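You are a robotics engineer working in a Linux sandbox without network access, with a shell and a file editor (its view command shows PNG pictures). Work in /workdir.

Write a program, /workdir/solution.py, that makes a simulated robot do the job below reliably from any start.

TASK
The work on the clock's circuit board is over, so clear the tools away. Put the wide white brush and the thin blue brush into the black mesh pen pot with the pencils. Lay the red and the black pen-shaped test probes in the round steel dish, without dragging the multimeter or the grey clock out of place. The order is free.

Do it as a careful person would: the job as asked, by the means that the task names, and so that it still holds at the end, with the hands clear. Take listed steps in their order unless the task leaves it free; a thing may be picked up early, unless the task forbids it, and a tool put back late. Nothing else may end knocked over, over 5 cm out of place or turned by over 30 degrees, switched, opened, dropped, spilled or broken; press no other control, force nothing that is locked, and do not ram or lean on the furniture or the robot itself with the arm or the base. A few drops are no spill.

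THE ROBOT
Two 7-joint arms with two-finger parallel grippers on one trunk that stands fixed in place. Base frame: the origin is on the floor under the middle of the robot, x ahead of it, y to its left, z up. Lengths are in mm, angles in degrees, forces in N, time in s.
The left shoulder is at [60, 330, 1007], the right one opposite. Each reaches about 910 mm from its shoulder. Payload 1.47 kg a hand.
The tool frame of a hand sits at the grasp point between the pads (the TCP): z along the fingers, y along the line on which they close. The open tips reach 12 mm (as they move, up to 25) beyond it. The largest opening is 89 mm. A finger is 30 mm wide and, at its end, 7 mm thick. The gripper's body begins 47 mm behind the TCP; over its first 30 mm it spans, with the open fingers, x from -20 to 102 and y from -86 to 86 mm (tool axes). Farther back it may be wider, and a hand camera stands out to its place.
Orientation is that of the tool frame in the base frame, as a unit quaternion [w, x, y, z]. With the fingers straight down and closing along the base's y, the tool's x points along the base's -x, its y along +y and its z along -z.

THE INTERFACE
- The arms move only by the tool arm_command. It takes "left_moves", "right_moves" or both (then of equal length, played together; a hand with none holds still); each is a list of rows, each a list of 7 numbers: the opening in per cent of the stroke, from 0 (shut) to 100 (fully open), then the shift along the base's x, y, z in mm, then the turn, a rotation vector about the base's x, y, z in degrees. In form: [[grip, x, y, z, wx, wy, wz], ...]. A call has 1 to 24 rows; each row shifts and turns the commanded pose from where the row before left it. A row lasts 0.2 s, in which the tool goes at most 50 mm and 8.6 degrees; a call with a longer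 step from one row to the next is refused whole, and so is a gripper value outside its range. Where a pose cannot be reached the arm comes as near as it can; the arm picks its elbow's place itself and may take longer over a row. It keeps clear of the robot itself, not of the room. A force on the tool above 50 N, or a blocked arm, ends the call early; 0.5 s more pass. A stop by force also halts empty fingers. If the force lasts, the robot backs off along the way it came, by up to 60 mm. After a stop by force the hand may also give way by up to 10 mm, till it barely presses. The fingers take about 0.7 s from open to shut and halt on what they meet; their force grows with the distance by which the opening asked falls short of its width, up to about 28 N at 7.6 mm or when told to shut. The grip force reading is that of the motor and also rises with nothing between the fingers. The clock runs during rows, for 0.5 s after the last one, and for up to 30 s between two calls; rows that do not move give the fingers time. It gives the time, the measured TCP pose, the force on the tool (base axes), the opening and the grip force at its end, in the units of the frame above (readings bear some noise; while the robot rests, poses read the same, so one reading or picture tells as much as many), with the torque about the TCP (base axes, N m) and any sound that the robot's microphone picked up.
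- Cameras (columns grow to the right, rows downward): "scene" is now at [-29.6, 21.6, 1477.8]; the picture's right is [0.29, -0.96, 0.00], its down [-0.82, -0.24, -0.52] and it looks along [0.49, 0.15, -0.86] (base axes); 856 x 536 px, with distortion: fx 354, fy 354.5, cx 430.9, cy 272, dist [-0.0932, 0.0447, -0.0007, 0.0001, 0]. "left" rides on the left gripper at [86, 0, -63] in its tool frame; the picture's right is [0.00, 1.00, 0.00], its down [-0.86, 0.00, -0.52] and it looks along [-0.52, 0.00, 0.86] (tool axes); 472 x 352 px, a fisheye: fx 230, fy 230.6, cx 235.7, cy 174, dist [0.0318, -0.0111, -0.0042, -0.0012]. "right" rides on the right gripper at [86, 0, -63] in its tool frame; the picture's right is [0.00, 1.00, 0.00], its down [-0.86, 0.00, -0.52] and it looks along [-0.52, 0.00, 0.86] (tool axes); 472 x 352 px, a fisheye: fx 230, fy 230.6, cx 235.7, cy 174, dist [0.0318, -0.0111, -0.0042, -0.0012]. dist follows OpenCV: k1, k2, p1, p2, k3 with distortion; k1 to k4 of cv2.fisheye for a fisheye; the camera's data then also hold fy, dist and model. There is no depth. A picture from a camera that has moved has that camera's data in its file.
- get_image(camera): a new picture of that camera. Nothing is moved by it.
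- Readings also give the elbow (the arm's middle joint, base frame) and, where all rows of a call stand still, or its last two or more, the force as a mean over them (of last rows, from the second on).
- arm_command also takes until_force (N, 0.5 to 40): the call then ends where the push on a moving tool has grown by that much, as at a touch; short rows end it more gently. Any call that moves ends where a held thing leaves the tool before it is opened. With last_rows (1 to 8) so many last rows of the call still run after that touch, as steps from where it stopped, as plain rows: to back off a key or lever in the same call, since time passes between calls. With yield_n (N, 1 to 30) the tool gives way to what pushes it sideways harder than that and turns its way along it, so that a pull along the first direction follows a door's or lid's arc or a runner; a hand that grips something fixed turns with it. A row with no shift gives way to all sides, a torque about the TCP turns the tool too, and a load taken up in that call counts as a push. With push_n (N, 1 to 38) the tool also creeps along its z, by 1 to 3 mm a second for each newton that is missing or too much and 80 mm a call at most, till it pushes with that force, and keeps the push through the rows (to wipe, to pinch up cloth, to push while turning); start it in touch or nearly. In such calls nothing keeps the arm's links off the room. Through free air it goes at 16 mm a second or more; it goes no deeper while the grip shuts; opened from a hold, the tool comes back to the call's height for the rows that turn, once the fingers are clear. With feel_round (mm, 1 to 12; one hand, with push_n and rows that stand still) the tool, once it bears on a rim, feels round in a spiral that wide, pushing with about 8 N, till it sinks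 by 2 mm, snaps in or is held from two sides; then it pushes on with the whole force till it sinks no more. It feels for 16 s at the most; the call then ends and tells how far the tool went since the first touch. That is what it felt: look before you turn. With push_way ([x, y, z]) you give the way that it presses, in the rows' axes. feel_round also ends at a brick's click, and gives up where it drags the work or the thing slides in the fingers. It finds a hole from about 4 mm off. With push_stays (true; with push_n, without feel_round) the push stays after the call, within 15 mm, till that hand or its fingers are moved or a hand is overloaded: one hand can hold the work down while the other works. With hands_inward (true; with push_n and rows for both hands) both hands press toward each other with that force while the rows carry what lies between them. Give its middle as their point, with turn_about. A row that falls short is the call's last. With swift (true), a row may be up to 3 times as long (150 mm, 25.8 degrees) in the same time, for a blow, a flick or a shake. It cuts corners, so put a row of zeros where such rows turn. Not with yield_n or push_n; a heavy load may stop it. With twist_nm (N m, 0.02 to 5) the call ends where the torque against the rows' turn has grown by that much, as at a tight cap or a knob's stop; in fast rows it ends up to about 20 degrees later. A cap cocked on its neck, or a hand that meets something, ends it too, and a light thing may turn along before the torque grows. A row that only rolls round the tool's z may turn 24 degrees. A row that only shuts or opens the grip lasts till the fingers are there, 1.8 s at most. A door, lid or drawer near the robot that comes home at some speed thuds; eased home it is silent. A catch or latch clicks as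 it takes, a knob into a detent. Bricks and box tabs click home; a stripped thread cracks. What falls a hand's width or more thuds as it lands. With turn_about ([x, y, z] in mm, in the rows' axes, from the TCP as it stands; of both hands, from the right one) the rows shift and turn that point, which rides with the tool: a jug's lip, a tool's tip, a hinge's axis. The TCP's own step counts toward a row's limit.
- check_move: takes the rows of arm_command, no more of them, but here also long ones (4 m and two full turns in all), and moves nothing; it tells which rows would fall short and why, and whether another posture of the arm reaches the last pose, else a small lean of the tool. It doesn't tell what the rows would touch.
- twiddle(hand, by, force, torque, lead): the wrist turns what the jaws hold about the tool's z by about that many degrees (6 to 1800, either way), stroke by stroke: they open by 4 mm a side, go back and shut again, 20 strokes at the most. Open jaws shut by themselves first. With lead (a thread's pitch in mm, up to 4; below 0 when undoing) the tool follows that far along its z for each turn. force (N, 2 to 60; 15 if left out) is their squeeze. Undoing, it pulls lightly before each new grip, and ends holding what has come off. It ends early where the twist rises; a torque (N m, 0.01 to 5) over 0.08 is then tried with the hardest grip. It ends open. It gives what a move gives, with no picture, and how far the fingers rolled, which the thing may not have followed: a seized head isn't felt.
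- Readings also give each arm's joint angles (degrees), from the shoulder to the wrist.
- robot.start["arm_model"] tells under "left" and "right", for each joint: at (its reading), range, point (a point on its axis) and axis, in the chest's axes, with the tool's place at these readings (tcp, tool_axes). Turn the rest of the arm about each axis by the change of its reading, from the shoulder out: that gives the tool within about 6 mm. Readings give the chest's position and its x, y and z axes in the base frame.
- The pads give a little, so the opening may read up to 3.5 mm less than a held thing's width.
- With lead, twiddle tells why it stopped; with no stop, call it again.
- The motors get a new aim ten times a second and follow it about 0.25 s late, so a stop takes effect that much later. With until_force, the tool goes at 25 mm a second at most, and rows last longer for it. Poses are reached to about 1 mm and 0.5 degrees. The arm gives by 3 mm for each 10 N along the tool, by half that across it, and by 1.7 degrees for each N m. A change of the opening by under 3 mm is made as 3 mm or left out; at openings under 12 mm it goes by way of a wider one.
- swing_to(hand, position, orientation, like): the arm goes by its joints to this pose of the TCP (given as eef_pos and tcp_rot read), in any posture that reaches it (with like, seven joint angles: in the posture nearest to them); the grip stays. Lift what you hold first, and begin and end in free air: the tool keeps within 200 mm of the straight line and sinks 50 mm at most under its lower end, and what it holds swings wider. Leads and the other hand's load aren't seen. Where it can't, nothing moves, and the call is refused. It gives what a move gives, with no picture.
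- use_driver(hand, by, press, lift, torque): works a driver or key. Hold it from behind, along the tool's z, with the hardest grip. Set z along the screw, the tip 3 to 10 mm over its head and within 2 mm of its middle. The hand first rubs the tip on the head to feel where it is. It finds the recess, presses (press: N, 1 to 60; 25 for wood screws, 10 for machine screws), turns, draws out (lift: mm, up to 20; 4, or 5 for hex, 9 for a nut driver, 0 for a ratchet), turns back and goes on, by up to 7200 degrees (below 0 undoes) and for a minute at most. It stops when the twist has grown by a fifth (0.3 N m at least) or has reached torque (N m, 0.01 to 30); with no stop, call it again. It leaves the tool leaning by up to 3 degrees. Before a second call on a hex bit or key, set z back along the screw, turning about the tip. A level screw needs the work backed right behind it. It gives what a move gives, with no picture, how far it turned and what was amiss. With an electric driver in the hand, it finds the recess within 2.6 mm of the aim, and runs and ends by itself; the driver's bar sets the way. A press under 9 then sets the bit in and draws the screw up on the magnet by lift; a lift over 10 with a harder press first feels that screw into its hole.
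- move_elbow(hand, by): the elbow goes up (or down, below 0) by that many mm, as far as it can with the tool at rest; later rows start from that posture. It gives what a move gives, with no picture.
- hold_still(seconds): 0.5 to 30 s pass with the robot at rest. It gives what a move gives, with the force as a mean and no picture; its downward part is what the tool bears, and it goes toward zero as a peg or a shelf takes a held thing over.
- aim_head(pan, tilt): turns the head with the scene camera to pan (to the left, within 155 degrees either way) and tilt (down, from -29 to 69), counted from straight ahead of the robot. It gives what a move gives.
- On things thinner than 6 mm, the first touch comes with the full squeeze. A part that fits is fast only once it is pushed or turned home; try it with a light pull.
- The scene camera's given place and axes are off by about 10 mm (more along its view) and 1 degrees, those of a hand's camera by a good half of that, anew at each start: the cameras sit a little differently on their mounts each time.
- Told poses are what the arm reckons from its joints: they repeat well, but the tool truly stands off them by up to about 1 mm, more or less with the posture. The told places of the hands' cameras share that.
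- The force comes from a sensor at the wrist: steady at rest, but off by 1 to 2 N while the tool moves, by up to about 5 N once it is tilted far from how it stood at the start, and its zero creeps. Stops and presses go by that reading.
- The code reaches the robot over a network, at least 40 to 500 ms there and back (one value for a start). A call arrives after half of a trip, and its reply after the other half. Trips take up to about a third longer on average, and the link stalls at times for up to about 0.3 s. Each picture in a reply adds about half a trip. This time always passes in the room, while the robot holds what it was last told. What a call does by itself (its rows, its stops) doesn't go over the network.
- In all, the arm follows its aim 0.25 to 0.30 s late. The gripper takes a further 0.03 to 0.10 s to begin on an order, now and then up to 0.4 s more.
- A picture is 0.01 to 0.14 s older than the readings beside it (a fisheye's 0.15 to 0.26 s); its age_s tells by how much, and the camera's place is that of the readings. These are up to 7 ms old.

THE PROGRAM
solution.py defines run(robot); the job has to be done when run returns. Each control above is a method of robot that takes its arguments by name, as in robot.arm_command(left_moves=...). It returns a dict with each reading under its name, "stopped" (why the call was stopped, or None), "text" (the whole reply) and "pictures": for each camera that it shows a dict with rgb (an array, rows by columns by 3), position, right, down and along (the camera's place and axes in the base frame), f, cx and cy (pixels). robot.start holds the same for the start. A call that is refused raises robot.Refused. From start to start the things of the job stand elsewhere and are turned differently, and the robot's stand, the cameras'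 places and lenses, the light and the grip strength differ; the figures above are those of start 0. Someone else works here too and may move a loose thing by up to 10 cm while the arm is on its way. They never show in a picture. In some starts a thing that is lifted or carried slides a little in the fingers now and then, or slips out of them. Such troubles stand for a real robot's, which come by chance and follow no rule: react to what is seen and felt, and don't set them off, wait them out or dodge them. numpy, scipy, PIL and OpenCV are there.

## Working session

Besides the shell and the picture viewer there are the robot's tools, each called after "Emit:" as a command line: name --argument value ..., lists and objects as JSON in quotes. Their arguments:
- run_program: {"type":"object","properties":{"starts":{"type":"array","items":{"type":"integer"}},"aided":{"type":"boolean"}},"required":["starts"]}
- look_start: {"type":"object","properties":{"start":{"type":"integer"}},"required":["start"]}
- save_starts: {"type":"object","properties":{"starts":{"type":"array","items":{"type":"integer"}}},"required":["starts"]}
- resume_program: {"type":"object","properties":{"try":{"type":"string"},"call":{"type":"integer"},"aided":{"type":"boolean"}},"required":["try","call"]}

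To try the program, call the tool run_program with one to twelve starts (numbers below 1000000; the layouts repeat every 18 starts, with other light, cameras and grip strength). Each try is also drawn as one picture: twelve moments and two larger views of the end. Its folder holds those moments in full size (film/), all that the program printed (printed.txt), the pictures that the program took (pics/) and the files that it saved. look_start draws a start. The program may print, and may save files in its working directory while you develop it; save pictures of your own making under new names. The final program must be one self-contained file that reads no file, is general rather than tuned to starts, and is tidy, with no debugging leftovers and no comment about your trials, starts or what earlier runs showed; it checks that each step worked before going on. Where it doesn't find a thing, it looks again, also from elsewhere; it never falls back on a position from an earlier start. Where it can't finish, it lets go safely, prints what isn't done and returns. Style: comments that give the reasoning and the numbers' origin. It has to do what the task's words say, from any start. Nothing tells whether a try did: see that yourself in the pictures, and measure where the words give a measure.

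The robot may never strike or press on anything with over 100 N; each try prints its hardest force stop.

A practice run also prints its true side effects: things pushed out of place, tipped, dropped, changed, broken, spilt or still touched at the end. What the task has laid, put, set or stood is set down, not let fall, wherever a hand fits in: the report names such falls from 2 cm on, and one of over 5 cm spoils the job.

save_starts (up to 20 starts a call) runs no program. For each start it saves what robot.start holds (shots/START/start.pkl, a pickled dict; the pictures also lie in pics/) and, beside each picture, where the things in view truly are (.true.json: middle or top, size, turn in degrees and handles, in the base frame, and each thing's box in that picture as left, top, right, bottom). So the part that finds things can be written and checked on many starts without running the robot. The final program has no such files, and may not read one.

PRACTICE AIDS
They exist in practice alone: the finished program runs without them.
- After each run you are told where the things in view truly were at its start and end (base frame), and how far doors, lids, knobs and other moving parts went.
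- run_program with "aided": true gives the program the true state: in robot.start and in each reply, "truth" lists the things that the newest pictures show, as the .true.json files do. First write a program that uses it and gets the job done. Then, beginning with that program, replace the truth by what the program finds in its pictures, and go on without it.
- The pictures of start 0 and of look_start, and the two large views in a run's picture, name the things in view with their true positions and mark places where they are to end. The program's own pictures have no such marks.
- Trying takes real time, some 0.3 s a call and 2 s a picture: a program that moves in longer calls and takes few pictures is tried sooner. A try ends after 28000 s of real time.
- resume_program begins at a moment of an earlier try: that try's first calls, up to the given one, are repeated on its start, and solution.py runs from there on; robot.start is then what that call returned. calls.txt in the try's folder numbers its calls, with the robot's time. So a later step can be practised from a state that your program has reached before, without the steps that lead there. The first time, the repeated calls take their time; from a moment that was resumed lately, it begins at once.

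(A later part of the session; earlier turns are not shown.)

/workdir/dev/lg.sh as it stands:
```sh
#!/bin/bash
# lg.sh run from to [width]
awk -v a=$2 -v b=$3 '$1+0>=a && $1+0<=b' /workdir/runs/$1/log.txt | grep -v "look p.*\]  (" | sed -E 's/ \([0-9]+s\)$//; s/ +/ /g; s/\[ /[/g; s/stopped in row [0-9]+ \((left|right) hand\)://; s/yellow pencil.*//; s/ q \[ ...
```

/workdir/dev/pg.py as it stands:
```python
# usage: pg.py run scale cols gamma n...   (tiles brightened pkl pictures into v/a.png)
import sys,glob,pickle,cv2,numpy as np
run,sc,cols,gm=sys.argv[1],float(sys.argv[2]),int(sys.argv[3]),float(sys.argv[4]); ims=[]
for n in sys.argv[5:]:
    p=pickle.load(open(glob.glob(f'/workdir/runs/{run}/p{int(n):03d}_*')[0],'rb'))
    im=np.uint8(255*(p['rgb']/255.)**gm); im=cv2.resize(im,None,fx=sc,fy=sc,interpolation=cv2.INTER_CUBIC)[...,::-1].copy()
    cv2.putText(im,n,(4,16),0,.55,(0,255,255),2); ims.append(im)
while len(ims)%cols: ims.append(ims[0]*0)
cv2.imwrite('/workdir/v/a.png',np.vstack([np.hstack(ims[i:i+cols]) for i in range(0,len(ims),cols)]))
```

Emit:
run_program --starts '[1,3,6,7,9,13]' --aided true

```text
start 1: the program ran to its end; ended at 692 s after 372 calls; force stops 0; side effects: key ctrl was pressed out of turn; key sys was pressed out of turn; picture: runs/030_start1/film.png
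truly, at the start (base frame, mm): flat brush middle [629.0, 106.0, 774.0], turned 171.0 degrees; pen pot middle [550.0, -164.0, 802.0], turned 103.0 degrees; fine brush middle [589.0, -87.0, 756.0], turned 0.0 degrees; test probe middle [607.0, 271.0, 759.0], turned -88.0 degrees; steel parts dish middle [580.0, 460.0, 774.0], turned -90.0 degrees; test probe middle [656.0, 350.0, 759.0], turned -90.0 degrees; multimeter middle [500.0, 233.0, 766.0], turned -16.0 degrees; alarm clock middle [655.0, 196.0, 772.0], turned -95.0 degrees; short pencil middle [543.0, -153.0, 823.0], turned 103.0 degrees; short pencil middle [557.0, -175.0, 823.0], turned 103.0 degrees; computer mouse middle [597.0, 11.0, 773.0], turned -91.0 degrees; menu mouse button middle [635.0, -6.0, 775.0], slid to -0.0 (shut 0.0, open 1.0); main mouse button middle [636.0, 26.0, 775.0], slid to -0.0 (shut 0.0, open 1.0); test lead plug middle [494.0, 181.0, 787.0], turned -16.0 degrees; range dial middle [499.0, 229.0, 783.0], turned to 135.0 degrees (shut 0.0, open 270.0); test lead plug middle [498.0, 194.0, 787.0], turned -16.0 degrees
truly, at the end (base frame, mm): flat brush middle [576.0, -158.0, 846.0], turned 169.0 degrees; pen pot middle [550.0, -164.0, 802.0], turned 103.0 degrees; fine brush middle [540.0, -194.0, 840.0], turned -110.0 degrees; test probe middle [586.0, 437.0, 780.0], turned 14.0 degrees; steel parts dish middle [580.0, 460.0, 774.0], turned -90.0 degrees; test probe middle [581.0, 472.0, 776.0], turned 18.0 degrees; multimeter middle [500.0, 233.0, 766.0], turned -16.0 degrees; alarm clock middle [655.0, 196.0, 772.0], turned -95.0 degrees; short pencil middle [557.0, -175.0, 823.0], turned 103.0 degrees; range dial middle [499.0, 229.0, 783.0], turned to 135.0 degrees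 (shut 0.0, open 270.0); short pencil middle [546.0, -153.0, 822.0], turned 103.0 degrees; test lead plug middle [498.0, 194.0, 787.0], turned -16.0 degrees; test lead plug middle [494.0, 181.0, 787.0], turned -16.0 degrees; test lead middle [486.0, 239.0, 740.0]; travel adaptor middle [499.0, 686.0, 798.0], turned -90.0 degrees; phone charger middle [547.0, 689.0, 818.0], turned -90.0 degrees
truly, parts that move: menu mouse button slides from 0 (shut) to 1 (open) mm: -0 at the start, -0 to -0 on the way, -0 at the end; main mouse button slides from 0 (shut) to 1 (open) mm: -0 at the start, -0 to -0 on the way, -0 at the end; range dial turns from 0 (shut) to 270 (open) degrees: 135 at the start, 135 to 135 on the way, 135 at the end; keypad enter key slides from 0 (shut) to 4 (open) mm: -0 at the start, -0 to -0 on the way, -0 at the end; keypad period key slides from 0 (shut) to 4 (open) mm: -0 at the start, -0 to -0 on the way, -0 at the end; keypad three key slides from 0 (shut) to 4 (open) mm: -0 at the start, -0 to -0 on the way, -0 at the end; scroll wheel turns from 0 (shut) to 360 (open) degrees: -0 at the start, -0 to -0 on the way, -0 at the end; keypad plus key slides from 0 (shut) to 4 (open) mm: -0 at the start, -0 to -0 on the way, -0 at the end
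121 Setback: something is in the way to the black probe.
245 Setback: the red probe is not where it was.
383 Setback: the blue brush is not where it was.
546 Setback: something is in the way to the white brush.

start 3: the program ran to its end; ended at 812 s after 374 calls; force stops 0; side effects: none; picture: runs/030_start3/film.png
truly, at the start (base frame, mm): flat brush middle [679.0, 106.0, 774.0], turned 171.0 degrees; pen pot middle [639.0, -107.0, 802.0], turned -155.0 degrees; fine brush middle [552.0, -109.0, 756.0], turned -90.0 degrees; test probe middle [657.0, 271.0, 759.0], turned -88.0 degrees; steel parts dish middle [630.0, 460.0, 774.0], turned -90.0 degrees; test probe middle [705.0, 350.0, 759.0], turned -90.0 degrees; multimeter middle [566.0, 317.0, 766.0], turned -105.0 degrees; alarm clock middle [705.0, 196.0, 772.0], turned -95.0 degrees; short pencil middle [630.0, -116.0, 823.0], turned -155.0 degrees; short pencil middle [648.0, -98.0, 823.0], turned -155.0 degrees; computer mouse middle [647.0, 11.0, 773.0], turned -91.0 degrees; menu mouse button middle [685.0, -6.0, 775.0], slid to -0.0 (shut 0.0, open 1.0); main mouse button middle [686.0, 26.0, 775.0], slid to -0.0 (shut 0.0, open 1.0); keypad period key middle [759.0, 6.0, 782.0], slid to -0.0 (shut 0.0, open 4.0); keypad zero key middle [760.0, 35.0, 782.0], slid to -0.0 (shut 0.0, open 4.0); keypad enter key middle [768.0, -13.0, 782.0], slid to -0.0 (shut 0.0, open 4.0)
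truly, at the end (base frame, mm): flat brush middle [647.0, -127.0, 846.0], turned 116.0 degrees; pen pot middle [639.0, -107.0, 802.0], turned -155.0 degrees; fine brush middle [633.0, -76.0, 840.0], turned 90.0 degrees; test probe middle [635.0, 447.0, 777.0], turned 15.0 degrees; steel parts dish middle [630.0, 460.0, 774.0], turned -90.0 degrees; test probe middle [627.0, 476.0, 781.0], turned 18.0 degrees; multimeter middle [566.0, 317.0, 766.0], turned -105.0 degrees; alarm clock middle [705.0, 196.0, 772.0], turned -95.0 degrees; test lead plug middle [514.0, 322.0, 787.0], turned -105.0 degrees; test lead plug middle [527.0, 319.0, 787.0], turned -105.0 degrees; range dial middle [562.0, 318.0, 783.0], turned to 135.0 degrees (shut 0.0, open 270.0); test lead middle [582.0, 424.0, 766.0]; short pencil middle [630.0, -116.0, 823.0], turned -154.0 degrees; travel adaptor middle [549.0, 686.0, 798.0], turned -90.0 degrees; test lead middle [503.0, 390.0, 654.0]; short pencil middle [648.0, -98.0, 823.0], turned -154.0 degrees
truly, parts that move: menu mouse button slides from 0 (shut) to 1 (open) mm: -0 at the start, -0 to -0 on the way, -0 at the end; main mouse button slides from 0 (shut) to 1 (open) mm: -0 at the start, -0 to -0 on the way, -0 at the end; keypad period key slides from 0 (shut) to 4 (open) mm: -0 at the start, -0 to -0 on the way, -0 at the end; keypad zero key slides from 0 (shut) to 4 (open) mm: -0 at the start, -0 to -0 on the way, -0 at the end; keypad enter key slides from 0 (shut) to 4 (open) mm: -0 at the start, -0 to -0 on the way, -0 at the end; keypad three key slides from 0 (shut) to 4 (open) mm: -0 at the start, -0 to -0 on the way, -0 at the end; scroll wheel turns from 0 (shut) to 360 (open) degrees: -0 at the start, -0 to -0 on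 the way, -0 at the end; range dial turns from 0 (shut) to 270 (open) degrees: 135 at the start, 135 to 135 on the way, 135 at the end
129 Setback: the black probe is not where it was.
294 Setback: the red probe is not where it was.
472 Setback: the blue brush is not where it was.
652 Setback: the white brush is not where it was.

start 6: the program ran to its end; ended at 798 s after 394 calls; force stops 0; side effects: none; picture: runs/030_start6/film.png
truly, at the start (base frame, mm): flat brush middle [679.0, 156.0, 774.0], turned 171.0 degrees; pen pot middle [668.0, -188.0, 802.0], turned -170.0 degrees; fine brush middle [631.0, -25.0, 756.0], turned -6.0 degrees; test probe middle [657.0, 321.0, 759.0], turned -88.0 degrees; steel parts dish middle [630.0, 510.0, 774.0], turned -90.0 degrees; test probe middle [707.0, 400.0, 758.0], turned -90.0 degrees; multimeter middle [568.0, 313.0, 766.0], turned -12.0 degrees; alarm clock middle [705.0, 246.0, 772.0], turned -95.0 degrees; test lead plug middle [565.0, 260.0, 787.0], turned -12.0 degrees; test lead plug middle [568.0, 274.0, 787.0], turned -12.0 degrees; range dial middle [567.0, 309.0, 783.0], turned to 135.0 degrees (shut 0.0, open 270.0); ribbon cable middle [667.0, 246.0, 777.0], its own corners [[664.0, 254.0, 762.0], [664.0, 237.0, 762.0], [677.0, 237.0, 788.0], [678.0, 254.0, 788.0]], 53% lying open; clock circuit board middle [649.0, 239.0, 757.0], turned -90.0 degrees; test lead middle [618.0, 400.0, 757.0]
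truly, at the end (base frame, mm): flat brush middle [685.0, -175.0, 836.0], turned -8.0 degrees; pen pot middle [669.0, -188.0, 802.0], turned -170.0 degrees; fine brush middle [658.0, -217.0, 839.0], turned -88.0 degrees; test probe middle [638.0, 497.0, 776.0], turned 14.0 degrees; steel parts dish middle [630.0, 510.0, 774.0], turned -90.0 degrees; test probe middle [627.0, 524.0, 778.0], turned 12.0 degrees; multimeter middle [568.0, 313.0, 766.0], turned -12.0 degrees; alarm clock middle [705.0, 246.0, 772.0], turned -95.0 degrees; range dial middle [567.0, 309.0, 783.0], turned to 135.0 degrees (shut 0.0, open 270.0); test lead middle [564.0, 463.0, 771.0]; test lead plug middle [568.0, 274.0, 787.0], turned -12.0 degrees; test lead plug middle [565.0, 260.0, 787.0], turned -12.0 degrees; short pencil middle [659.0, -194.0, 822.0], turned -172.0 degrees; short pencil middle [681.0, -184.0, 822.0], turned -163.0 degrees; test lead middle [503.0, 374.0, 657.0]; ribbon cable middle [667.0, 246.0, 777.0], its own corners [[664.0, 254.0, 762.0], [664.0, 237.0, 762.0], [677.0, 237.0, 788.0], [678.0, 254.0, 788.0]], 53% lying open
truly, parts that move: range dial turns from 0 (shut) to 270 (open) degrees: 135 at the start, 135 to 135 on the way, 135 at the end; menu mouse button slides from 0 (shut) to 1 (open) mm: -0 at the start, -0 to -0 on the way, -0 at the end; main mouse button slides from 0 (shut) to 1 (open) mm: -0 at the start, -0 to -0 on the way, -0 at the end; keypad enter key slides from 0 (shut) to 4 (open) mm: -0 at the start, -0 to -0 on the way, -0 at the end; keypad period key slides from 0 (shut) to 4 (open) mm: -0 at the start, -0 to -0 on the way, -0 at the end; scroll wheel turns from 0 (shut) to 360 (open) degrees: -0 at the start, -0 to -0 on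 the way, -0 at the end; keypad plus key slides from 0 (shut) to 4 (open) mm: -0 at the start, -0 to -0 on the way, -0 at the end; keypad zero key slides from 0 (shut) to 4 (open) mm: -0 at the start, -0 to -0 on the way, -0 at the end
120 Setback: the black probe is not where it was.
273 Setback: the red probe is not where it was.
426 Setback: the blue brush is not where it was.
587 Setback: the white brush is not where it was.

start 7: the program ran to its end; ended at 790 s after 374 calls; force stops 0; side effects: none; picture: runs/030_start7/film.png
truly, at the start (base frame, mm): flat brush middle [579.0, 107.0, 774.0], turned 171.0 degrees; pen pot middle [456.0, -245.0, 802.0], turned 48.0 degrees; fine brush middle [621.0, -137.0, 756.0], turned -77.0 degrees; test probe middle [557.0, 271.0, 759.0], turned -88.0 degrees; steel parts dish middle [530.0, 460.0, 774.0], turned -90.0 degrees; test probe middle [606.0, 350.0, 759.0], turned -89.0 degrees; multimeter middle [471.0, 302.0, 766.0], turned -18.0 degrees; alarm clock middle [605.0, 196.0, 772.0], turned -95.0 degrees; test lead plug middle [463.0, 250.0, 787.0], turned -18.0 degrees; test lead plug middle [467.0, 263.0, 787.0], turned -18.0 degrees; range dial middle [470.0, 298.0, 783.0], turned to 135.0 degrees (shut 0.0, open 270.0); short pencil middle [461.0, -233.0, 823.0], turned 48.0 degrees; short pencil middle [451.0, -257.0, 823.0], turned 48.0 degrees; computer mouse middle [547.0, 11.0, 773.0], turned -91.0 degrees; menu mouse button middle [585.0, -6.0, 775.0], slid to -0.0 (shut 0.0, open 1.0); ribbon cable middle [567.0, 196.0, 777.0], its own corners [[564.0, 204.0, 762.0], [564.0, 187.0, 762.0], [577.0, 188.0, 788.0], [578.0, 205.0, 788.0]], 53% lying open
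truly, at the end (base frame, mm): flat brush middle [442.0, -247.0, 835.0], turned -139.0 degrees; pen pot middle [456.0, -246.0, 802.0], turned 47.0 degrees; fine brush middle [437.0, -255.0, 830.0], turned -119.0 degrees; test probe middle [536.0, 433.0, 781.0], turned 14.0 degrees; steel parts dish middle [530.0, 460.0, 774.0], turned -90.0 degrees; test probe middle [532.0, 457.0, 776.0], turned 9.0 degrees; multimeter middle [471.0, 302.0, 766.0], turned -18.0 degrees; alarm clock middle [605.0, 196.0, 772.0], turned -95.0 degrees; short pencil middle [452.0, -258.0, 822.0], turned 26.0 degrees; short pencil middle [464.0, -238.0, 822.0], turned 42.0 degrees; range dial middle [470.0, 298.0, 783.0], turned to 135.0 degrees (shut 0.0, open 270.0); test lead plug middle [467.0, 263.0, 787.0], turned -18.0 degrees; test lead plug middle [462.0, 250.0, 787.0], turned -18.0 degrees; test lead middle [430.0, 272.0, 733.0]; plastic jug middle [634.0, -413.0, 818.0], turned -10.0 degrees; phone middle [523.0, 600.0, 758.0], turned -70.0 degrees
truly, parts that move: range dial turns from 0 (shut) to 270 (open) degrees: 135 at the start, 135 to 135 on the way, 135 at the end; menu mouse button slides from 0 (shut) to 1 (open) mm: -0 at the start, -0 to -0 on the way, -0 at the end; keypad enter key slides from 0 (shut) to 4 (open) mm: -0 at the start, -0 to -0 on the way, -0 at the end; main mouse button slides from 0 (shut) to 1 (open) mm: -0 at the start, -0 to -0 on the way, -0 at the end; keypad period key slides from 0 (shut) to 4 (open) mm: -0 at the start, -0 to -0 on the way, -0 at the end; keypad three key slides from 0 (shut) to 4 (open) mm: -0 at the start, -0 to -0 on the way, -0 at the end; scroll wheel turns from 0 (shut) to 360 (open) degrees: -0 at the start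, -0 to -0 on the way, -0 at the end; keypad plus key slides from 0 (shut) to 4 (open) mm: -0 at the start, -0 to -0 on the way, -0 at the end
138 Setback: the black probe is not where it was.
270 Setback: the red probe is not where it was.
431 Setback: the blue brush is not where it was.
593 Setback: the white brush is not where it was.

start 9: the program ran to its end; ended at 849 s after 427 calls; force stops 0; side effects: none; picture: runs/030_start9/film.png
truly, at the start (base frame, mm): flat brush middle [629.0, 106.0, 774.0], turned 171.0 degrees; pen pot middle [540.0, -181.0, 802.0], turned 113.0 degrees; fine brush middle [630.0, -171.0, 756.0], turned -103.0 degrees; test probe middle [607.0, 271.0, 759.0], turned -88.0 degrees; steel parts dish middle [544.0, 444.0, 774.0], turned 9.0 degrees; test probe middle [656.0, 350.0, 759.0], turned -89.0 degrees; multimeter middle [531.0, 279.0, 766.0], turned -5.0 degrees; alarm clock middle [655.0, 196.0, 772.0], turned -95.0 degrees; short pencil middle [531.0, -172.0, 823.0], turned 113.0 degrees; short pencil middle [549.0, -191.0, 823.0], turned 113.0 degrees; test lead plug middle [536.0, 240.0, 787.0], turned -5.0 degrees; test lead plug middle [535.0, 226.0, 787.0], turned -5.0 degrees; range dial middle [531.0, 275.0, 783.0], turned to 135.0 degrees (shut 0.0, open 270.0); computer mouse middle [597.0, 11.0, 773.0], turned -91.0 degrees; menu mouse button middle [635.0, -6.0, 775.0], slid to -0.0 (shut 0.0, open 1.0); test lead middle [509.0, 245.0, 734.0]
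truly, at the end (base frame, mm): flat brush middle [521.0, -172.0, 838.0], turned 98.0 degrees; pen pot middle [540.0, -181.0, 802.0], turned 113.0 degrees; fine brush middle [537.0, -196.0, 827.0], turned -125.0 degrees; test probe middle [549.0, 431.0, 779.0], turned 25.0 degrees; steel parts dish middle [544.0, 444.0, 774.0], turned 9.0 degrees; test probe middle [545.0, 461.0, 773.0], turned 21.0 degrees; multimeter middle [531.0, 279.0, 766.0], turned -5.0 degrees; alarm clock middle [655.0, 196.0, 772.0], turned -95.0 degrees; short pencil middle [535.0, -171.0, 821.0], turned 97.0 degrees; short pencil middle [552.0, -187.0, 822.0], turned 141.0 degrees; range dial middle [531.0, 275.0, 783.0], turned to 135.0 degrees (shut 0.0, open 270.0); test lead plug middle [536.0, 240.0, 787.0], turned -5.0 degrees; test lead plug middle [535.0, 226.0, 787.0], turned -5.0 degrees; test lead middle [481.0, 251.0, 742.0]; travel adaptor middle [499.0, 686.0, 798.0], turned -90.0 degrees; plastic jug middle [684.0, -413.0, 818.0], turned -10.0 degrees
truly, parts that move: range dial turns from 0 (shut) to 270 (open) degrees: 135 at the start, 135 to 135 on the way, 135 at the end; menu mouse button slides from 0 (shut) to 1 (open) mm: -0 at the start, -0 to -0 on the way, -0 at the end; main mouse button slides from 0 (shut) to 1 (open) mm: -0 at the start, -0 to -0 on the way, -0 at the end; keypad enter key slides from 0 (shut) to 4 (open) mm: -0 at the start, -0 to -0 on the way, -0 at the end; keypad period key slides from 0 (shut) to 4 (open) mm: -0 at the start, -0 to -0 on the way, -0 at the end; keypad three key slides from 0 (shut) to 4 (open) mm: -0 at the start, -0 to -0 on the way, -0 at the end; scroll wheel turns from 0 (shut) to 360 (open) degrees: -0 at the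 start, -0 to -0 on the way, -0 at the end; keypad plus key slides from 0 (shut) to 4 (open) mm: -0 at the start, -0 to -0 on the way, -0 at the end
118 Setback: the black probe is not where it was.
247 Setback: the red probe is not where it was.
409 Setback: the blue brush is not where it was.
514 Setback: no way to put the blue brush in its place.
692 Setback: the white brush is not where it was.

start 13: the program ran to its end; ended at 1260 s after 678 calls; force stops 0; side effects: pen pot was pushed out of place; picture: runs/030_start13/film.png
truly, at the start (base frame, mm): flat brush middle [679.0, 156.0, 774.0], turned 171.0 degrees; pen pot middle [675.0, -200.0, 802.0], turned -165.0 degrees; fine brush middle [718.0, -73.0, 756.0], turned 25.0 degrees; test probe middle [657.0, 321.0, 759.0], turned -88.0 degrees; steel parts dish middle [630.0, 510.0, 774.0], turned -90.0 degrees; test probe middle [706.0, 400.0, 759.0], turned -90.0 degrees; multimeter middle [540.0, 336.0, 766.0], turned -3.0 degrees; alarm clock middle [705.0, 246.0, 772.0], turned -95.0 degrees; short pencil middle [664.0, -207.0, 823.0], turned -165.0 degrees; short pencil middle [686.0, -193.0, 823.0], turned -165.0 degrees; computer mouse middle [647.0, 61.0, 773.0], turned -91.0 degrees; menu mouse button middle [685.0, 44.0, 775.0], slid to -0.0 (shut 0.0, open 1.0); main mouse button middle [686.0, 76.0, 775.0], slid to -0.0 (shut 0.0, open 1.0); keypad enter key middle [768.0, 37.0, 782.0], slid to -0.0 (shut 0.0, open 4.0); keypad period key middle [759.0, 56.0, 782.0], slid to -0.0 (shut 0.0, open 4.0); keypad zero key middle [760.0, 85.0, 782.0], slid to -0.0 (shut 0.0, open 4.0)
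truly, at the end (base frame, mm): flat brush middle [618.0, -243.0, 834.0], turned 92.0 degrees; pen pot middle [632.0, -257.0, 801.0], turned -178.0 degrees; fine brush middle [632.0, -244.0, 826.0], turned 88.0 degrees; test probe middle [635.0, 498.0, 776.0], turned 15.0 degrees; steel parts dish middle [630.0, 510.0, 774.0], turned -90.0 degrees; test probe middle [629.0, 527.0, 777.0], turned 17.0 degrees; multimeter middle [540.0, 336.0, 766.0], turned -3.0 degrees; alarm clock middle [705.0, 246.0, 772.0], turned -95.0 degrees; range dial middle [540.0, 332.0, 783.0], turned to 135.0 degrees (shut 0.0, open 270.0); test lead plug middle [546.0, 298.0, 787.0], turned -3.0 degrees; test lead plug middle [546.0, 284.0, 787.0], turned -3.0 degrees; short pencil middle [622.0, -270.0, 821.0], turned 159.0 degrees; short pencil middle [645.0, -254.0, 822.0], turned -161.0 degrees; test lead middle [528.0, 317.0, 725.0]; ribbon cable middle [667.0, 246.0, 777.0], its own corners [[664.0, 254.0, 762.0], [664.0, 237.0, 762.0], [677.0, 237.0, 788.0], [678.0, 254.0, 788.0]], 53% lying open; test lead middle [504.0, 383.0, 649.0]
truly, parts that move: menu mouse button slides from 0 (shut) to 1 (open) mm: -0 at the start, -0 to -0 on the way, -0 at the end; main mouse button slides from 0 (shut) to 1 (open) mm: -0 at the start, -0 to -0 on the way, -0 at the end; keypad enter key slides from 0 (shut) to 4 (open) mm: -0 at the start, -0 to -0 on the way, -0 at the end; keypad period key slides from 0 (shut) to 4 (open) mm: -0 at the start, -0 to -0 on the way, -0 at the end; keypad zero key slides from 0 (shut) to 4 (open) mm: -0 at the start, -0 to -0 on the way, -0 at the end; keypad three key slides from 0 (shut) to 4 (open) mm: -0 at the start, -0 to -0 on the way, -0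 at the end; scroll wheel turns from 0 (shut) to 360 (open) degrees: -0 at the start, -0 to -0 on the way, -0 at the end; keypad plus key slides from 0 (shut) to 4 (open) mm: -0 at the start, -0 to -0 on the way, -0 at the end
114 Setback: the black probe is not where it was.
237 Setback: the red probe is not where it was.
399 Setback: the blue brush is not where it was.
571 Setback: the blue brush did not go into its place.
581 Setback: the blue brush slipped out of the fingers.
767 Setback: the fingers missed the blue brush.
965 Setback: the white brush is not where it was.
1260 Not done: the white brush is not in the pot.
```

```bash
cd /workdir; grep -h -E "FAKE|seen .* apart" runs/030_start*/log.txt | grep -A1 "FAKE.*\(probe\|brush\)" | grep -v '^--' | cut -c1-120; echo; sh dev/lg.sh 030_start1 90 125 170;  sh dev/lg.sh 030_start1 520 548 170
```

```text
   99 FAKE black probe [52.4 23.3  0. ]
  117   seen black probe [706.3 361.4 758.7] [  -4 -100    0] sc 0.27 apart 14.2
  227 FAKE red probe [  2.1 -52.2   0. ]
  245   seen red probe [605.9 271.1 758.7] [   5 -100    0] sc 0.74 apart 52.0
  371 FAKE blue brush [-70.5  36.    0. ]
  383   seen blue brush [513.3 -49.2 756.2] [100  -1   0] sc 0.00 apart 3.8
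  528 FAKE white brush [27.3  0.9  0. ]
  542   seen white brush [635.8 106.1 771.2] [-97  15 -21] sc 0.77 apart 21.9
  100 FAKE black probe [  0.2 -55.7   0. ]
  114   seen black probe [706.7 400.5 758.5] [   0 -100    0] sc 0.99 apart 56.3
  220 FAKE red probe [ 43.8 -87.6   0. ]
  237   seen red probe [701.8 255.5 758.5] [   2 -100    0] sc 0.01 apart 23.1
  389 FAKE blue brush [47.7 21.8  0. ]
  399   seen blue brush [716.5 -73.6 756. ] [91 42  0] sc 0.92 apart 54.6
  943 FAKE white brush [14.6 29.   0. ]
  965   seen white brush [692.9 185.5 774.4] [-96  18 -20] sc 0.00 apart 4.5
  114 FAKE black probe [ 77.4 -51.6   0. ]
  129   seen black probe [785.2 331.1 758.6] [  -6 -100    0] sc 0.07 apart 30.8
  272 FAKE red probe [-13.5  92.7   0. ]
  294   seen red probe [635.2 377.4 758.6] [   1 -100    0] sc 0.03 apart 18.2
  460 FAKE blue brush [ 0.1 62.5 -0. ]
  472   seen blue brush [552.5 -76.4 756.1] [   0 -100    0] sc 0.60 apart 29.9
  625 FAKE white brush [18.4 18.1  0. ]
  652   seen white brush [710.6 128.2 778.4] [-96  18 -22] sc 0.01 apart 13.0
  106 FAKE black probe [ 95.3 -13.    0. ]
  120   seen black probe [798.3 390.1 757.8] [  -3 -100    0] sc 0.08 apart 6.4
  256 FAKE red probe [-19.   37.5   0. ]
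  273   seen red probe [637.8 351.7 757.8] [   2 -100    0] sc 0.03 apart 6.6
  413 FAKE blue brush [-50.3   5.3  -0. ]
  426   seen blue brush [629.5 -24.3 755.3] [ 99 -11   0] sc 0.90 apart 48.7
  563 FAKE white brush [ 53.8 -67.9   0. ]
  587   seen white brush [743.5  83.6 778.6] [-96  16 -23] sc 0.00 apart 10.4
  111 FAKE black probe [-48.7 -67.7   0. ]
  138   seen black probe [558.5 267.3 759. ] [  -5 -100    0] sc -0.46 apart 15.5
  251 FAKE red probe [ -3.8 -59.4   0. ]
  270   seen red probe [555.6 265.  759. ] [   1 -100    0] sc 0.68 apart 53.7
  418 FAKE blue brush [-9.1 38.  -0. ]
  431   seen blue brush [ 619.8 -132.1  756.5] [ 22 -98   0] sc 0.73 apart 34.7
  578 FAKE white brush [-6.5 44.8  0. ]
  593   seen white brush [554.6 153.5 771.5] [-98   8 -20] sc 0.04 apart 20.2
  103 FAKE black probe [-0.8 47.2 -0. ]
  118   seen black probe [657.  352.8 759.2] [   1 -100    0] sc 0.96 apart 45.5
  228 FAKE red probe [-72.7  61.9   0. ]
  247   seen red probe [536.  347.6 759.2] [  10 -100    0] sc 0.02 apart 15.0
  399 FAKE blue brush [15.3 66.8 -0. ]
  409   seen blue brush [ 638.  -138.2  756.7] [-24 -97   0] sc 0.58 apart 34.2
  668 FAKE white brush [ 92.  -20.6   0. ]
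  692   seen white brush [726.7  84.1 777.8] [-97   6 -22] sc 0.02 apart 9.4

 99 find_home dish True [578.6 458.6 753.2] sc 0.64 n3 
 99 find_stick black probe [655.7 351.6 758.7] [1 -100 0] sc 0.78 home False
 99 FAKE black probe [52.4 23.3 0. ]
 99 choose_grip left dish grip 144 gap 22 s -6 [708. 380.9 778.2] z [0. 0. -100.] x [1. -100. 0.]
 112 jaws left [630.9 391.7 963.5] gap 22.1 F [-0.7, -0.1, 0.0] 
 117 seen black probe [706.3 361.4 758.7] [-4 -100 0] sc 0.27 apart 14.2
 118 follow left [706.8 380.2 863.3] gap 22.1 F [-0.5, -0.4, 0.0] 
 121 feel to [707. 380.9 798.2] left [707. 381.5 808.2] gap 21.6 F [-1.1, 0.0, 1.1]  the force on t
 121 pick_up SETBACK something is in the way to the black probe
 121 PRINT Setback: something is in the way to the black probe.
 528 find_stick white brush [629.8 106.5 775.5] [-97 14 -21] sc 0.75 home False
 528 FAKE white brush [27.3 0.9 0. ]
 528 choose_grip right pot grip 148 gap 39 s 42 [613.3 113.9 781.8] z [34. -5. -94.] x [-93. 14. -34.]
 538 jaws right [591.9 122.5 965.2] gap 38.7 F [0.3, -0.9, 0.1] 
 542 seen white brush [635.8 106.1 771.2] [-97 15 -21] sc 0.77 apart 21.9
 542 follow right [612.5 110. 867.1] gap 38.7 F [0.8, -0.7, 0.2] 
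 546 feel to [612.6 109.8 801.8] right [613.2 109.8 812.4] gap 38.7 F [1.0, -0.9, 1.0]  the f
 546 pick_up SETBACK something is in the way to the white brush
 546 PRINT Setback: something is in the way to the white brush.
```

```bash
cd /workdir; sh dev/lg.sh 030_start13 420 700 190 | grep -v " follow right"
```

```text
 423 jaws right [716.4 -13. 958.3] gap 18.9 F [-0.5, 0.3, -0.1] 
 426 seen blue brush [717.5 -73.4 756. ] [91 42 0] sc 0.92 apart 0.6
 432 feel to [754.1 -56.7 799.8] right [754.1 -58.1 798.8] gap 18.9 F [-0.2, 0.4, -0.1] 
 433 seen blue brush [717.3 -73.9 756. ] [91 42 0] sc 0.84 apart 1.1
 435 feel to [754.2 -56.9 785.8] right [754.4 -56.7 785.6] gap 18.9 F [-0.5, 0.6, 0.3] 
 437 feel to [754.2 -56.9 773.8] right [754.5 -57. 781.2] gap 18.9 F [-0.2, 0.3, 0.8]  the force on the too
 439 jaws right [755. -56. 780.6] gap 5.1 F [-0.3, 1.2, 5.4] 
 441 pick_up held [-43.9 0. 18.6] [99. 0. 14.]
 441 FAKE pot [11.6 -31. 0. ]
 451 carry clear 44 elbow [126.0, -154.1, 1237.9]
 452 look p054 right cam [608.3 -147.7 1104.6] fine b[696, -192, 986]y84t91
 458 find_home pot True [672.8 -200.6 753. ] sc 0.54 n1 
 458 seen blue brush [695.1 -192.6 998.1] [7 20 98] sc 0.46 apart 12.8
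 458 see_in_hand [-39.8 2.5 17.6] [98. -13. 15.] world blue brush [694.5 -194.1 990.4] [7 20 98] sc 0.00
 464 feel to [680.9 -177. 891.4] right [690.6 -165.4 977. ] gap 5.1 F [0.1, 0.4, 0.4]  the 
 464 lower False cost 90 z [94. -33. 10.] x [-8. 6. 99.] off [11.1 13.5 99.4] blue brush [709.6 -176. 939.2] [10 14 99] sc 0.00
 468 look p056 right cam [647.5 -162.5 1110.7] fine b[722, -198, 981]y-61t84
 472 find_home pot True [673.8 -199.9 753. ] sc 0.55 n1 
 472 seen blue brush [717.8 -202.1 960.8] [13 10 99] sc 0.66 apart 10.4
 472 see_in_hand [-61.5 6.4 15.2] [97. -22. 10.] world blue brush [718.1 -201.9 962.8] [13 10 99] sc 0.00
 483 feel to [690.2 -195.6 916.2] right [690.8 -195.9 914.8] gap 5.1 F [0.1, 0.4, 0.1] 
 487 feel to [686.4 -195.6 887.5] right [687.5 -195.9 889.1] gap 5.1 F [-0.5, 1.1, 0.3]  the force 
 488 look p058 left cam [793.6 7.2 1101.1] pen po[664, -208, 802]y-170t0 fine b[705, -199, 845]y-72t81 short [675, -208, 822]y-150t35 short [654, -216, 822]y-179t34
 488 find_home pot True [647.9 -195.2 753. ] sc 0.37 n1 
 488 lower False cost 60 z [87. -50. -2.] x [-6. -14. 99.] off [-0.9 -0.3 -13.2] blue brush [700.9 -200.5 827. ] [14 0 99] sc 0.00
 496 carry clear 13 elbow [123.0, -187.0, 1260.2]
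 497 look p059 right cam [611.1 -137.3 1131.9] pen po[664, -209, 802]y-170t0 fine b[692, -160, 1003]y-51t85 short [675, -208, 821]y-150t35
 504 find_home pot True [661.2 -208.5 753. ] sc 0.51 n1 
 504 seen blue brush [688.7 -163.5 985.1] [7 16 98] sc 0.67 apart 4.5
 504 see_in_hand [-61.8 5.3 14.4] [97. -23. 6.] world blue brush [688.7 -163.6 984.7] [7 16 98] sc 0.00
 514 feel to [668.1 -181.8 914.8] right [666.6 -181.6 912.8] gap 5.1 F [0.0, 0.3, 0.1] 
 518 feel to [666.2 -186.3 886.2] right [667.2 -186.2 887.3] gap 5.1 F [0.2, 0.5, 0.0] 
 518 lower False cost 29 z [94. -33. 5.] x [-7. -4. 100.] off [0.1 -2.2 -13.7] blue brush [683.2 -193.5 826.1] [7 16 99] sc 0.00
 523 look p061 right cam [629.3 -155.5 1135.5] pen po[657, -220, 802]y-172t0 fine b[706, -175, 1003]y-49t82 short [668, -219, 821]y-152t35 short [646, -226, 822]y179t35
 527 look p062 left cam [733.2 62.6 1141.6] fine b[706, -174, 1003]y-49t82
 527 find_home pot True [655.4 -219.9 753. ] sc 0.47 n1 
 527 seen blue brush [702.4 -176.2 985. ] [13 13 98] sc 0.64 apart 2.4
 527 see_in_hand [-62.1 4.3 14.3] [97. -24. 8.] world blue brush [702.4 -176.2 984.7] [13 13 98] sc 0.00
 538 feel to [668.6 -201. 916.4] right [667.5 -201.9 917.9] gap 5.1 F [0.5, 0.8, 0.4] 
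 542 feel to [663.8 -201.7 887.8] right [664.3 -201.6 887.5] gap 5.1 F [0.7, 1.0, 0.3] 
 542 lower False cost 66 z [86. -50. -5.] x [-2. -14. 99.] off [-2. -0.2 -15.1] blue brush [676. -203.6 824.7] [17 2 99] sc 0.00
 548 carry clear 37 elbow [130.2, -223.8, 1275.9]
 549 look p063 right cam [587.6 -147.1 1126.7] pen po[647, -232, 802]y-175t0 fine b[678, -169, 1003]y-90t89 short [659, -228, 821]y-155t35 short [636, -235, 822]y178t35
 553 find_home pot True [645.6 -231.4 753. ] sc 0.46 n1 
 553 seen blue brush [675.6 -171.1 990.8] [4 18 98] sc 0.63 apart 2.2
 553 see_in_hand [-60.2 4.2 14. ] [96. -26. 9.] world blue brush [675.4 -171.8 986.8] [4 18 98] sc 0.00
 564 feel to [644.3 -198.3 913.6] right [644.7 -198.2 915.4] gap 5.1 F [0.3, 0.5, 0.2] 
 568 feel to [640.5 -201.3 885. ] right [640. -201.7 885.3] gap 5.1 F [0.2, 0.5, 0.3] 
 568 lower False cost 62 z [87. -50. 2.] x [-7. -8. 99.] off [-2.5 -2. -14.5] blue brush [654.1 -207.7 825.3] [14 10 99] sc 0.00
 571 PRINT Setback: the blue brush did not go into its place.
 581 follow SETBACK the blue brush slipped out of the fingers
 581 carry SETBACK the blue brush slipped out of the fingers
 581 PRINT Setback: the blue brush slipped out of the fingers.
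 583 jaws right [682.5 -118.6 844.9] gap 12.8 F [0.1, 0.6, 0.4] 
 590 look p065 right cam [747.8 -210. 1026.5] pen po[646, -239, 802]y-177t0 fine b[658, -77, 756]y-41t150 short [658, -236, 821]y-157t35 short [634, -242, 822]y175t35
 600 find_home pot True [646.1 -238.5 753. ] sc 0.35 n3 
 600 find_stick blue brush [658.5 -76. 756. ] [76 -66 0] sc 0.90 home False
 600 choose_grip right pot grip 27 gap 19 s 38 [687.2 -100.9 778. ] z [0. 0. -100.] x [76. -66. 0.]
 608 jaws right [651.4 -91. 964.8] gap 18.9 F [0.1, 0.5, -0.1] 
 612 seen blue brush [657. -75.2 756. ] [76 -66 0] sc 0.89 apart 1.7
 617 feel to [686.9 -101.2 798. ] right [687. -102. 797.3] gap 18.9 F [0.4, 0.4, 0.4] 
 618 seen blue brush [655.8 -74.6 756. ] [75 -66 0] sc 0.90 apart 3.0
 620 feel to [686.6 -101.5 784. ] right [686.4 -101.9 784.7] gap 18.9 F [0.2, 0.6, 0.2] 
 622 feel to [686.6 -101.5 772. ] right [686.5 -101.5 779.3] gap 18.9 F [0.3, 0.6, 1.0]  the force on the t
 624 jaws right [687.1 -101.9 778.8] gap 6.1 F [-1.1, -0.8, 6.8] 
 626 pick_up held [-38.6 0. 22.7] [100. 0. 0.]
 634 carry clear 44 elbow [147.0, -231.0, 1274.0]
 635 look p070 right cam [591.6 -131.6 1107.7] fine b[658, -192, 986]y77t84
 640 look p071 left cam [786.4 3.8 1141.2] fine b[658, -191, 986]y77t84
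 640 find_home pot True [644.8 -238.2 753. ] sc 0.51 n1 
 640 seen blue brush [651.5 -201.2 962.5] [17 30 94] sc 0.66 apart 25.5
 640 see_in_hand [-62.6 7.5 20. ] [98. -21. 4.] world blue brush [651.5 -201.1 962.7] [17 30 94] sc 0.00
 651 feel to [632. -195.2 915.5] right [633.6 -193.7 918. ] gap 6.1 F [0.7, 0.6, -0.2] 
 655 feel to [631. -198.9 886.7] right [630.1 -199.4 885.6] gap 6.1 F [0.9, 0.6, 0.2] 
 655 lower False cost 77 z [87. -49. 8.] x [-11. -4. 99.] off [-1.5 -2.4 -16. ] blue brush [650.7 -213.4 824.3] [3 13 99] sc 0.00
 660 look p072 right cam [590.1 -154.7 1132.5] pen po[645, -242, 802]y-178t0 fine b[668, -200, 1011]y-153t91 short [657, -240, 821]y-157t35 short [634, -245, 822]y175t35
 664 look p073 left cam [784.7 4.7 1141.3] fine b[668, -201, 1011]y-153t91
 664 find_home pot True [643.9 -242. 753. ] sc 0.49 n1 
 664 seen blue brush [665.6 -204.9 986.1] [1 14 99] sc 0.66 apart 4.2
 664 see_in_hand [-62.5 7.9 21.5] [97. -24. -3.] world blue brush [665.6 -204.9 985.9] [1 14 99] sc 0.00
 674 feel to [624.3 -200.2 917.1] right [624.2 -199.4 918.9] gap 6.1 F [0.5, 0.7, 0.0] 
 678 feel to [624.3 -202.5 888.2] right [624.5 -202.9 888.9] gap 6.1 F [0.5, 0.6, 0.0] 
 678 lower False cost 68 z [77. -64. 2.] x [-13. -13. 98.] off [0.2 -1.6 -14.3] blue brush [644.1 -214.9 826.5] [0 8 100] sc 0.00
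 684 look p074 right cam [577.5 -175.3 1137.8] pen po[644, -250, 802]y-176t5 fine b[657, -199, 1011]y-116t95 short [656, -249, 822]y-153t36 short [633, -255, 821]y173t35
 687 find_home pot True [645.2 -249.4 753. ] sc 0.42 n1 
 687 seen blue brush [654.2 -201.7 1009.7] [2 0 100] sc 0.57 apart 7.2
 687 see_in_hand [-62.3 7.7 20.2] [98. -18. 1.] world blue brush [653.6 -201.8 986.3] [2 0 100] sc 0.00
 694 carry clear 44 elbow [148.9, -264.0, 1282.9]
 695 look p076 right cam [631.2 -215.7 1141.9] fine b[697, -248, 1009]y-71t95
 700 find_home pot True [643.9 -250.5 753. ] sc 0.44 n1 
 700 seen blue brush [691. -254. 984.5] [13 18 98] sc 0.68 apart 13.2
 700 see_in_hand [-62.3 9.7 22.1] [96. -28. -6.] world blue brush [691. -254. 984.5] [13 18 98] sc 0.00
```

```bash
cd /workdir; python dev/pg.py 030_start13 1.0 3 0.7 54 55 56 57 58 71; cat src/c_find.py
```

```text
# ---------------------------------------------------------------------------------- finding things

NOT_BESIDE = {"black": "not mat"}     # black only tells where plain mat lies on both sides


def seen_by(views, colour, points):
    """One row of samples per view."""
    return np.array([view.sample(colour, points) for view in views])


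def stick_scores(shape, views, centres, axes):
    """For each pose, how much more the parts show their colours than their flanks do.

    Returns the scores and, per pose, in how many views the whole stick is seen (a fraction).
    """
    total, weight, trust = 0.0, 0.0, 1.0
    sideways = [unit(np.cross(axes, centres - view.position)) for view in views]
    # Colour bleeds by a pixel or two, hence the flanks lie three pixels outside.
    margins = [3 * norm(centres.mean(0) - view.position) / view.picture["f"] for view in views]
    for part, (start, end, half, colour) in enumerate(shape.parts):
        along = np.linspace(start, end, int((end - start) / 4) + 2)
        line = centres[:, None] + along[:, None] * axes[:, None]
        points = [line[:, :, None] + np.c_[[0, -0.9 * half, 0.9 * half, -half - margin, half + margin]] * side[:, None, None]
                  for side, margin in zip(sideways, margins)]
        values = np.array([np.concatenate([view.sample(colour, p[:, :, :3]),
                                           view.sample(NOT_BESIDE.get(colour, colour), p[:, :, 3:])], -1)
                           for view, p in zip(views, points)])
        seen = np.isfinite(values).all(-1)
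        sums = np.where(seen[..., None], values, 0).sum(2)
        # The weaker edge and the stronger flank count: so the score peaks on the centre line, and
        # the border of a broad thing scores nothing.
        ridge = (0.6 * sums[..., 0] + 0.4 * sums[..., 1:3].min(-1)
                 - 0.75 * sums[..., 3:].max(-1) - 0.25 * sums[..., 3:].min(-1))
        total = total + ridge.sum(0) * (end - start) / len(along)
        weight = weight + seen.sum((0, 2)) * (end - start) / len(along)
        if part in shape.telling:
            trust = trust * (0.4 + 0.6 * ramp((ridge.sum(0) + 0.3) / (seen.sum((0, 2)) + 1), 0, 0.3))
    length = sum(end - start for start, end, _, _ in shape.parts)
    cover = weight / length
    for start, end, colour in shape.gaps:
        line = centres[:, None] + np.linspace(start, end, 5)[:, None] * axes[:, None]
        total = total - 0.6 * (end - start) * np.nansum(seen_by(views, colour, line), (0, 2)) / 5
    # What is mostly hidden must not win on the strength of a few pixels.
    return trust * total / (length * np.maximum(cover, 0.5 * len(views))), cover


def refine(guess, views, directions, spread, ground=None, slide=True):
    """Move both ends of a stick along the given directions till it fits best (cross-entropy search).

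    The ends stay on or above the ground, a function that gives its height at points.
    """
    shape, random = guess.shape, np.random.default_rng(0)
    directions = np.array(directions, float)
    ends = guess.line()[[0, -1]]

    def poses(x):
        moved = ends + x[:, :1, None] * guess.axis + x[:, 1:].reshape(len(x), 2, -1) @ directions
        if ground:
            moved[..., 2] = np.maximum(moved[..., 2], ground(moved) + shape.half_height)
        return moved.mean(1), unit(moved[:, 1] - moved[:, 0])

    mean = np.zeros(1 + 2 * len(directions))
    scatter = spread ** 2 * np.diag([4.0 if slide else 1e-6] + [1.0] * (len(mean) - 1))
    for _ in range(5 + 2 * len(mean)):
        x = mean + random.standard_normal((70, len(mean))) @ np.linalg.cholesky(scatter).T
        steps = x[np.argsort(stick_scores(shape, views, *poses(x))[0])[-12:]] - mean
        mean, scatter = mean + steps.mean(0), 0.6 * steps.T @ steps / len(steps) + 0.3 * scatter
    centre, axis = poses(mean[None])
    return Stick(shape, centre[0], axis[0], stick_scores(shape, views, centre, axis)[0][0])


def best_of(shape, views, centres, axes, count):
    """The best of many poses, leaving out those that nearly repeat a better one."""
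    scores = np.concatenate([stick_scores(shape, views, centres[i:i + 500], axes[i:i + 500])[0]
                             for i in range(0, len(centres), 500)])
    sticks = []
    for i in np.argsort(-scores)[:60 * count]:
        stick = Stick(shape, centres[i], axes[i], scores[i])
        if len(sticks) < count and all(stick.apart(other) > 15 for other in sticks):
            sticks.append(stick)
    return sticks


def find_lying(shape, views, ground, bears, xs, ys):
    """Search a grid of 2 mm for a stick that lies on the ground or on the clutter.

    The function bears tells in which poses a stick could be at rest.
    """
    floor = np.min(ground(grid(xs, ys, 0)))
    start, end, half, colour = shape.parts[0]
    u = grid(*[np.arange(-(end - start) / 2 - 8, (end - start) / 2 + 9, 2.0)] * 2, 0)
    u -= u.mean((0, 1))
    centres, axes = [], []
    for height in (shape.half_height, 16, 28, 40):
        plane = grid(xs, ys, floor + height)
        flat, beside = [(np.nansum(v, 0) / np.maximum(np.isfinite(v).sum(0), 0.5 * len(views))).astype(np.float32)
                        for v in (seen_by(views, c, plane) for c in (colour, NOT_BESIDE.get(colour, colour)))]
        best, angles = np.full(flat.shape, -1.0), np.zeros(flat.shape)
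        for angle in range(0, 180, 6):
            along, across = np.abs(u @ heading(angle)) < (end - start) / 2, u @ heading(angle + 90)
            bands = [along * np.exp(-((across - offset) / width) ** 2)
                     for offset, width in ((0, 0.7 * half + 1), (half + 5.5, 2), (-half - 5.5, 2))]
            middle, left, right = [cv2.filter2D(image, -1, band / band.sum())
                                   for image, band in zip((flat, beside, beside), bands)]
            ridge = middle - np.maximum(left, right)
            angles[ridge > best] = angle
            best = np.maximum(best, ridge)
        peaks = np.argwhere(best == cv2.dilate(best, np.ones((7, 7))))
        for i, j in sorted(peaks, key=lambda peak: -best[tuple(peak)])[:8]:
            for sign, shift, slope in product((1, -1), (-24, -12, 0, 12, 24), (-0.2, 0, 0.2) if height > 10 else (0,)):
                axes.append(unit(sign * heading(angles[i, j]) + slope * UP))
                centres.append(plane[i, j] + (shift - (start + end) / 2) * axes[-1])
    centres, axes = np.array(centres), np.array(axes)
    borne = bears(shape, centres, axes)
    if not borne.any():
        return Stick(shape, centres[0], axes[0])
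    best = max((settle(guess, views, ground, bears) for guess in best_of(shape, views, centres[borne], axes[borne], 3)),
               key=lambda stick: stick.score)
    # The line is the easy part; where the stick ends on it, and which way it points, is tried anew.
    line = best.at(np.arange(-40.0, 41, 4))
    again = [best_of(shape, views, line, np.tile(sign * best.axis, (len(line), 1)), 1)[0] for sign in (1, -1)]
    return max([settle(guess, views, ground, bears) for guess in again] + [best], key=lambda stick: stick.score)


def settle(guess, views, ground, bears):
    """Refine a guess both as lying on the ground, which is far likelier, and as raised off it."""
    shape, across = guess.shape, unit(np.cross(UP, guess.axis))
    raised = refine(guess, views, [across, UP], 4, ground)
    ends = raised.line()[[0, -1]]
    if (ends[:, 2] - ground(ends)).max() < shape.half_height + 4:    # less than the views can tell
        guess, raised.score = raised, 0.0
    sunk = Stick(shape, guess.centre * [1, 1, 0], unit(guess.axis * [1, 1, 0]))
    flat = refine(sunk, views, [across], 3, ground)
    for stick in (flat, raised):
        stick.score *= bears(shape, stick.centre, stick.axis)
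    return raised if 0.88 * raised.score > flat.score else flat


def find_rolled(last, views, ground, bears):
    """Search round the pose in which a stick was let go; that it lies there counts as likelier."""
    across = unit(np.cross(UP, last.axis))
    centres = (last.at(np.arange(-12.0, 13, 4))[:, None] + np.arange(-24.0, 25, 2)[:, None] * across).reshape(-1, 3)
    stick = settle(best_of(last.shape, views, centres, np.tile(last.axis, (len(centres), 1)), 1)[0], views, ground, bears)
    stick.score *= 1.25
    return stick


def find_standing(shape, views, pot):
    """Search the poses in which a stick stands on the pot's floor and leans on or in its rim."""
    spots = np.vstack([heading(np.arange(0, 360, step)) * r for r, step in ((34, 12), (24, 20), (12, 45))])
    feet = np.repeat(pot + spots + UP * (POT_FLOOR + 2), len(spots), 0)
    axes = unit(np.tile(pot + spots + UP * POT_HEIGHT, (len(spots), 1)) - feet)
    found = [refine(guess, views, np.eye(3)[:2], 3, slide=len(shape.parts) > 1)
             for guess in best_of(shape, views, feet + shape.half_length * axes, axes, 3)]
    return max(found, key=lambda stick: stick.score)


def find_raised(shape, views, ground, spot):
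    """Search the space above a spot for a stick in any direction, as across or against the pot."""
    start, end, _, colour = shape.parts[0]
    space = spot + np.vstack([grid(*[np.arange(-140, 141, 4)] * 2, z).reshape(-1, 3) for z in range(10, 160, 4)])
    # Only points on the stick show its colour in all views; lines are drawn through pairs of them.
    samples = seen_by(views, colour, space)
    points = space[np.argsort(np.where(np.isnan(samples), -0.4, -samples).max(0) - mean_seen(samples, 0))[:150]]
    first, second = np.random.default_rng(0).choice(points, (2, 400))
    axes = unit(second - first + 1e-3)
    support = (norm(np.cross(points - first[:, None], axes[:, None])) < 5).sum(1)
    poses = [(first[i] + sign * axes[i] * (shift - (start + end) / 2), sign * axes[i])
             for i, sign, shift in product(np.argsort(-support)[:40], (1, -1), range(-60, 61, 12))]
    centres, axes = map(np.array, zip(*poses))
    sunk = ground(centres) - (centres[:, 2] - shape.half_length * np.abs(axes[:, 2]))
    likely = sunk < max(8, sunk.min() + 1)
    return max((refine(guess, views, frame(guess.axis, heading(20.0) + UP).T[:2], 3, ground)
                for guess in best_of(shape, views, centres[likely], axes[likely], 2)), key=lambda stick: stick.score)


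def best_place(score, spots, step):
    """The best of the spots, climbed from the eight best apart to a third of a millimetre."""
    values, results = score(spots), []
    for _ in range(8):
        place, fine = spots[np.argmax(values)], step
        values[norm(spots - place) < 2 * step] = -np.inf
        while fine > 0.4:
            fine /= 2
            near = place + grid(*[np.arange(-2, 3) * fine] * 2, 0).reshape(-1, 3)
            scores = score(near)
            place = near[np.argmax(scores)]
        results.append((scores.max(), place))
    return max(results, key=lambda result: result[0])


def rings(views, colour, spots, radii, height):
    """Samples on circles round each spot, by view, spot, bearing and radius."""
    offsets = heading(np.arange(0, 360, 12.0))[:, None] * np.array(radii, float)[:, None] + UP * height
    return seen_by(views, colour, spots[:, None, None] + offsets)


def share(values):
    """The mean over views and bearings, lessened where under half of them are in view."""
    return np.nansum(values, (0, 2)) / np.maximum(np.isfinite(values).sum((0, 2)), 0.5 * values[:, 0].size)


def find_pot(views, floor, xs, ys):
    """The mesh is all but transparent; the solid floor disc and the wire of the rim are not.

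    Their contrast is capped, so that it has to be there all round. The pencils tell the pot from
    other round things. Only green is theirs alone, but one or two views may see that one end on.
    """
    colours = ("green",) if len(views) > 2 else ("green", "yellow")
    near_pencil = [cv2.dilate(blur(np.nan_to_num(sum(view.maps[c] for c in colours)), 1), np.ones((41, 41)))
                   for view in views]

    def score(spots):
        disc = rings(views, "dark", spots, (20, POT_RADIUS - 5, POT_RADIUS + 4), POT_FLOOR)
        rim = rings(views, "dark", spots, (POT_RADIUS - 5, POT_RADIUS - 0.5, POT_RADIUS + 4), POT_HEIGHT)
        contrasts = disc[..., :2].mean(-1) - disc[..., 2], rim[..., 1] - rim[..., ::2].mean(-1)
        pencil = mean_seen(np.array([view.read(image, spots + UP * 70) for view, image in zip(views, near_pencil)]), 0)
        return sum(share(np.tanh(1.5 * contrast)) for contrast in contrasts) * (0.15 + 0.35 * ramp(pencil, 0, 0.4))
    return best_place(score, grid(xs, ys, floor).reshape(-1, 3), xs[1] - xs[0])


def find_dish(views, floor, xs, ys):
    """Steel mirrors the room, so it may be bright or dark; but it is never as blue as the mat."""
    def score(spots):
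        rim = rings(views, "dull", spots, (DISH_RADIUS - 12, DISH_RADIUS - 3, DISH_RADIUS + 3), DISH_HEIGHT)
        edge = rings(views, "light", spots, (DISH_RADIUS - 1.5, DISH_RADIUS + 1.5), DISH_HEIGHT)
        return (0.5 * share(rim[..., :2].mean(-1) - rim[..., 2])
                + 0.5 * share(np.minimum(np.abs(edge[..., 0] - edge[..., 1]), 0.6)))
    return best_place(score, grid(xs, ys, floor).reshape(-1, 3), xs[1] - xs[0])


def clutter_heights(views, floor, xs, ys, without=None):
    """How high things may stand on each cell: a point through which a view sees the mat is empty.

    Cells that fewer than two views show are NaN. One stick may be left out of the clutter.
    """
    images = [view.without(without, 3.5, "mat", 1.0) for view in views]
    heights = np.zeros((len(xs), len(ys)))
    for height in np.arange(4.0, CLUTTER_HEIGHT + 1, 4.0):
        plane = grid(xs, ys, floor + height - 2)
        heights[np.max([np.nan_to_num(view.read(image, plane)) for view, image in zip(views, images)], 0) < 0.6] = height
    heights[np.isfinite(seen_by(views, "mat", grid(xs, ys, floor + 20))).sum(0) < 2] = np.nan
    return heights


def lead_traces(views, floor, xs, ys, without=None):
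    """How surely a lead lies on each cell, or arches over it: two views must agree on the point."""
    images = [view.without(without, 0, "lead", 0.0) for view in views]
    samples = [[np.nan_to_num(view.read(image, grid(xs, ys, floor + height))) for view, image in zip(views, images)]
               for height in (2, 5, 8, 12)]
    return ramp(np.sort(samples, 1)[:, -2].max(0), 0.15, 0.45)
```

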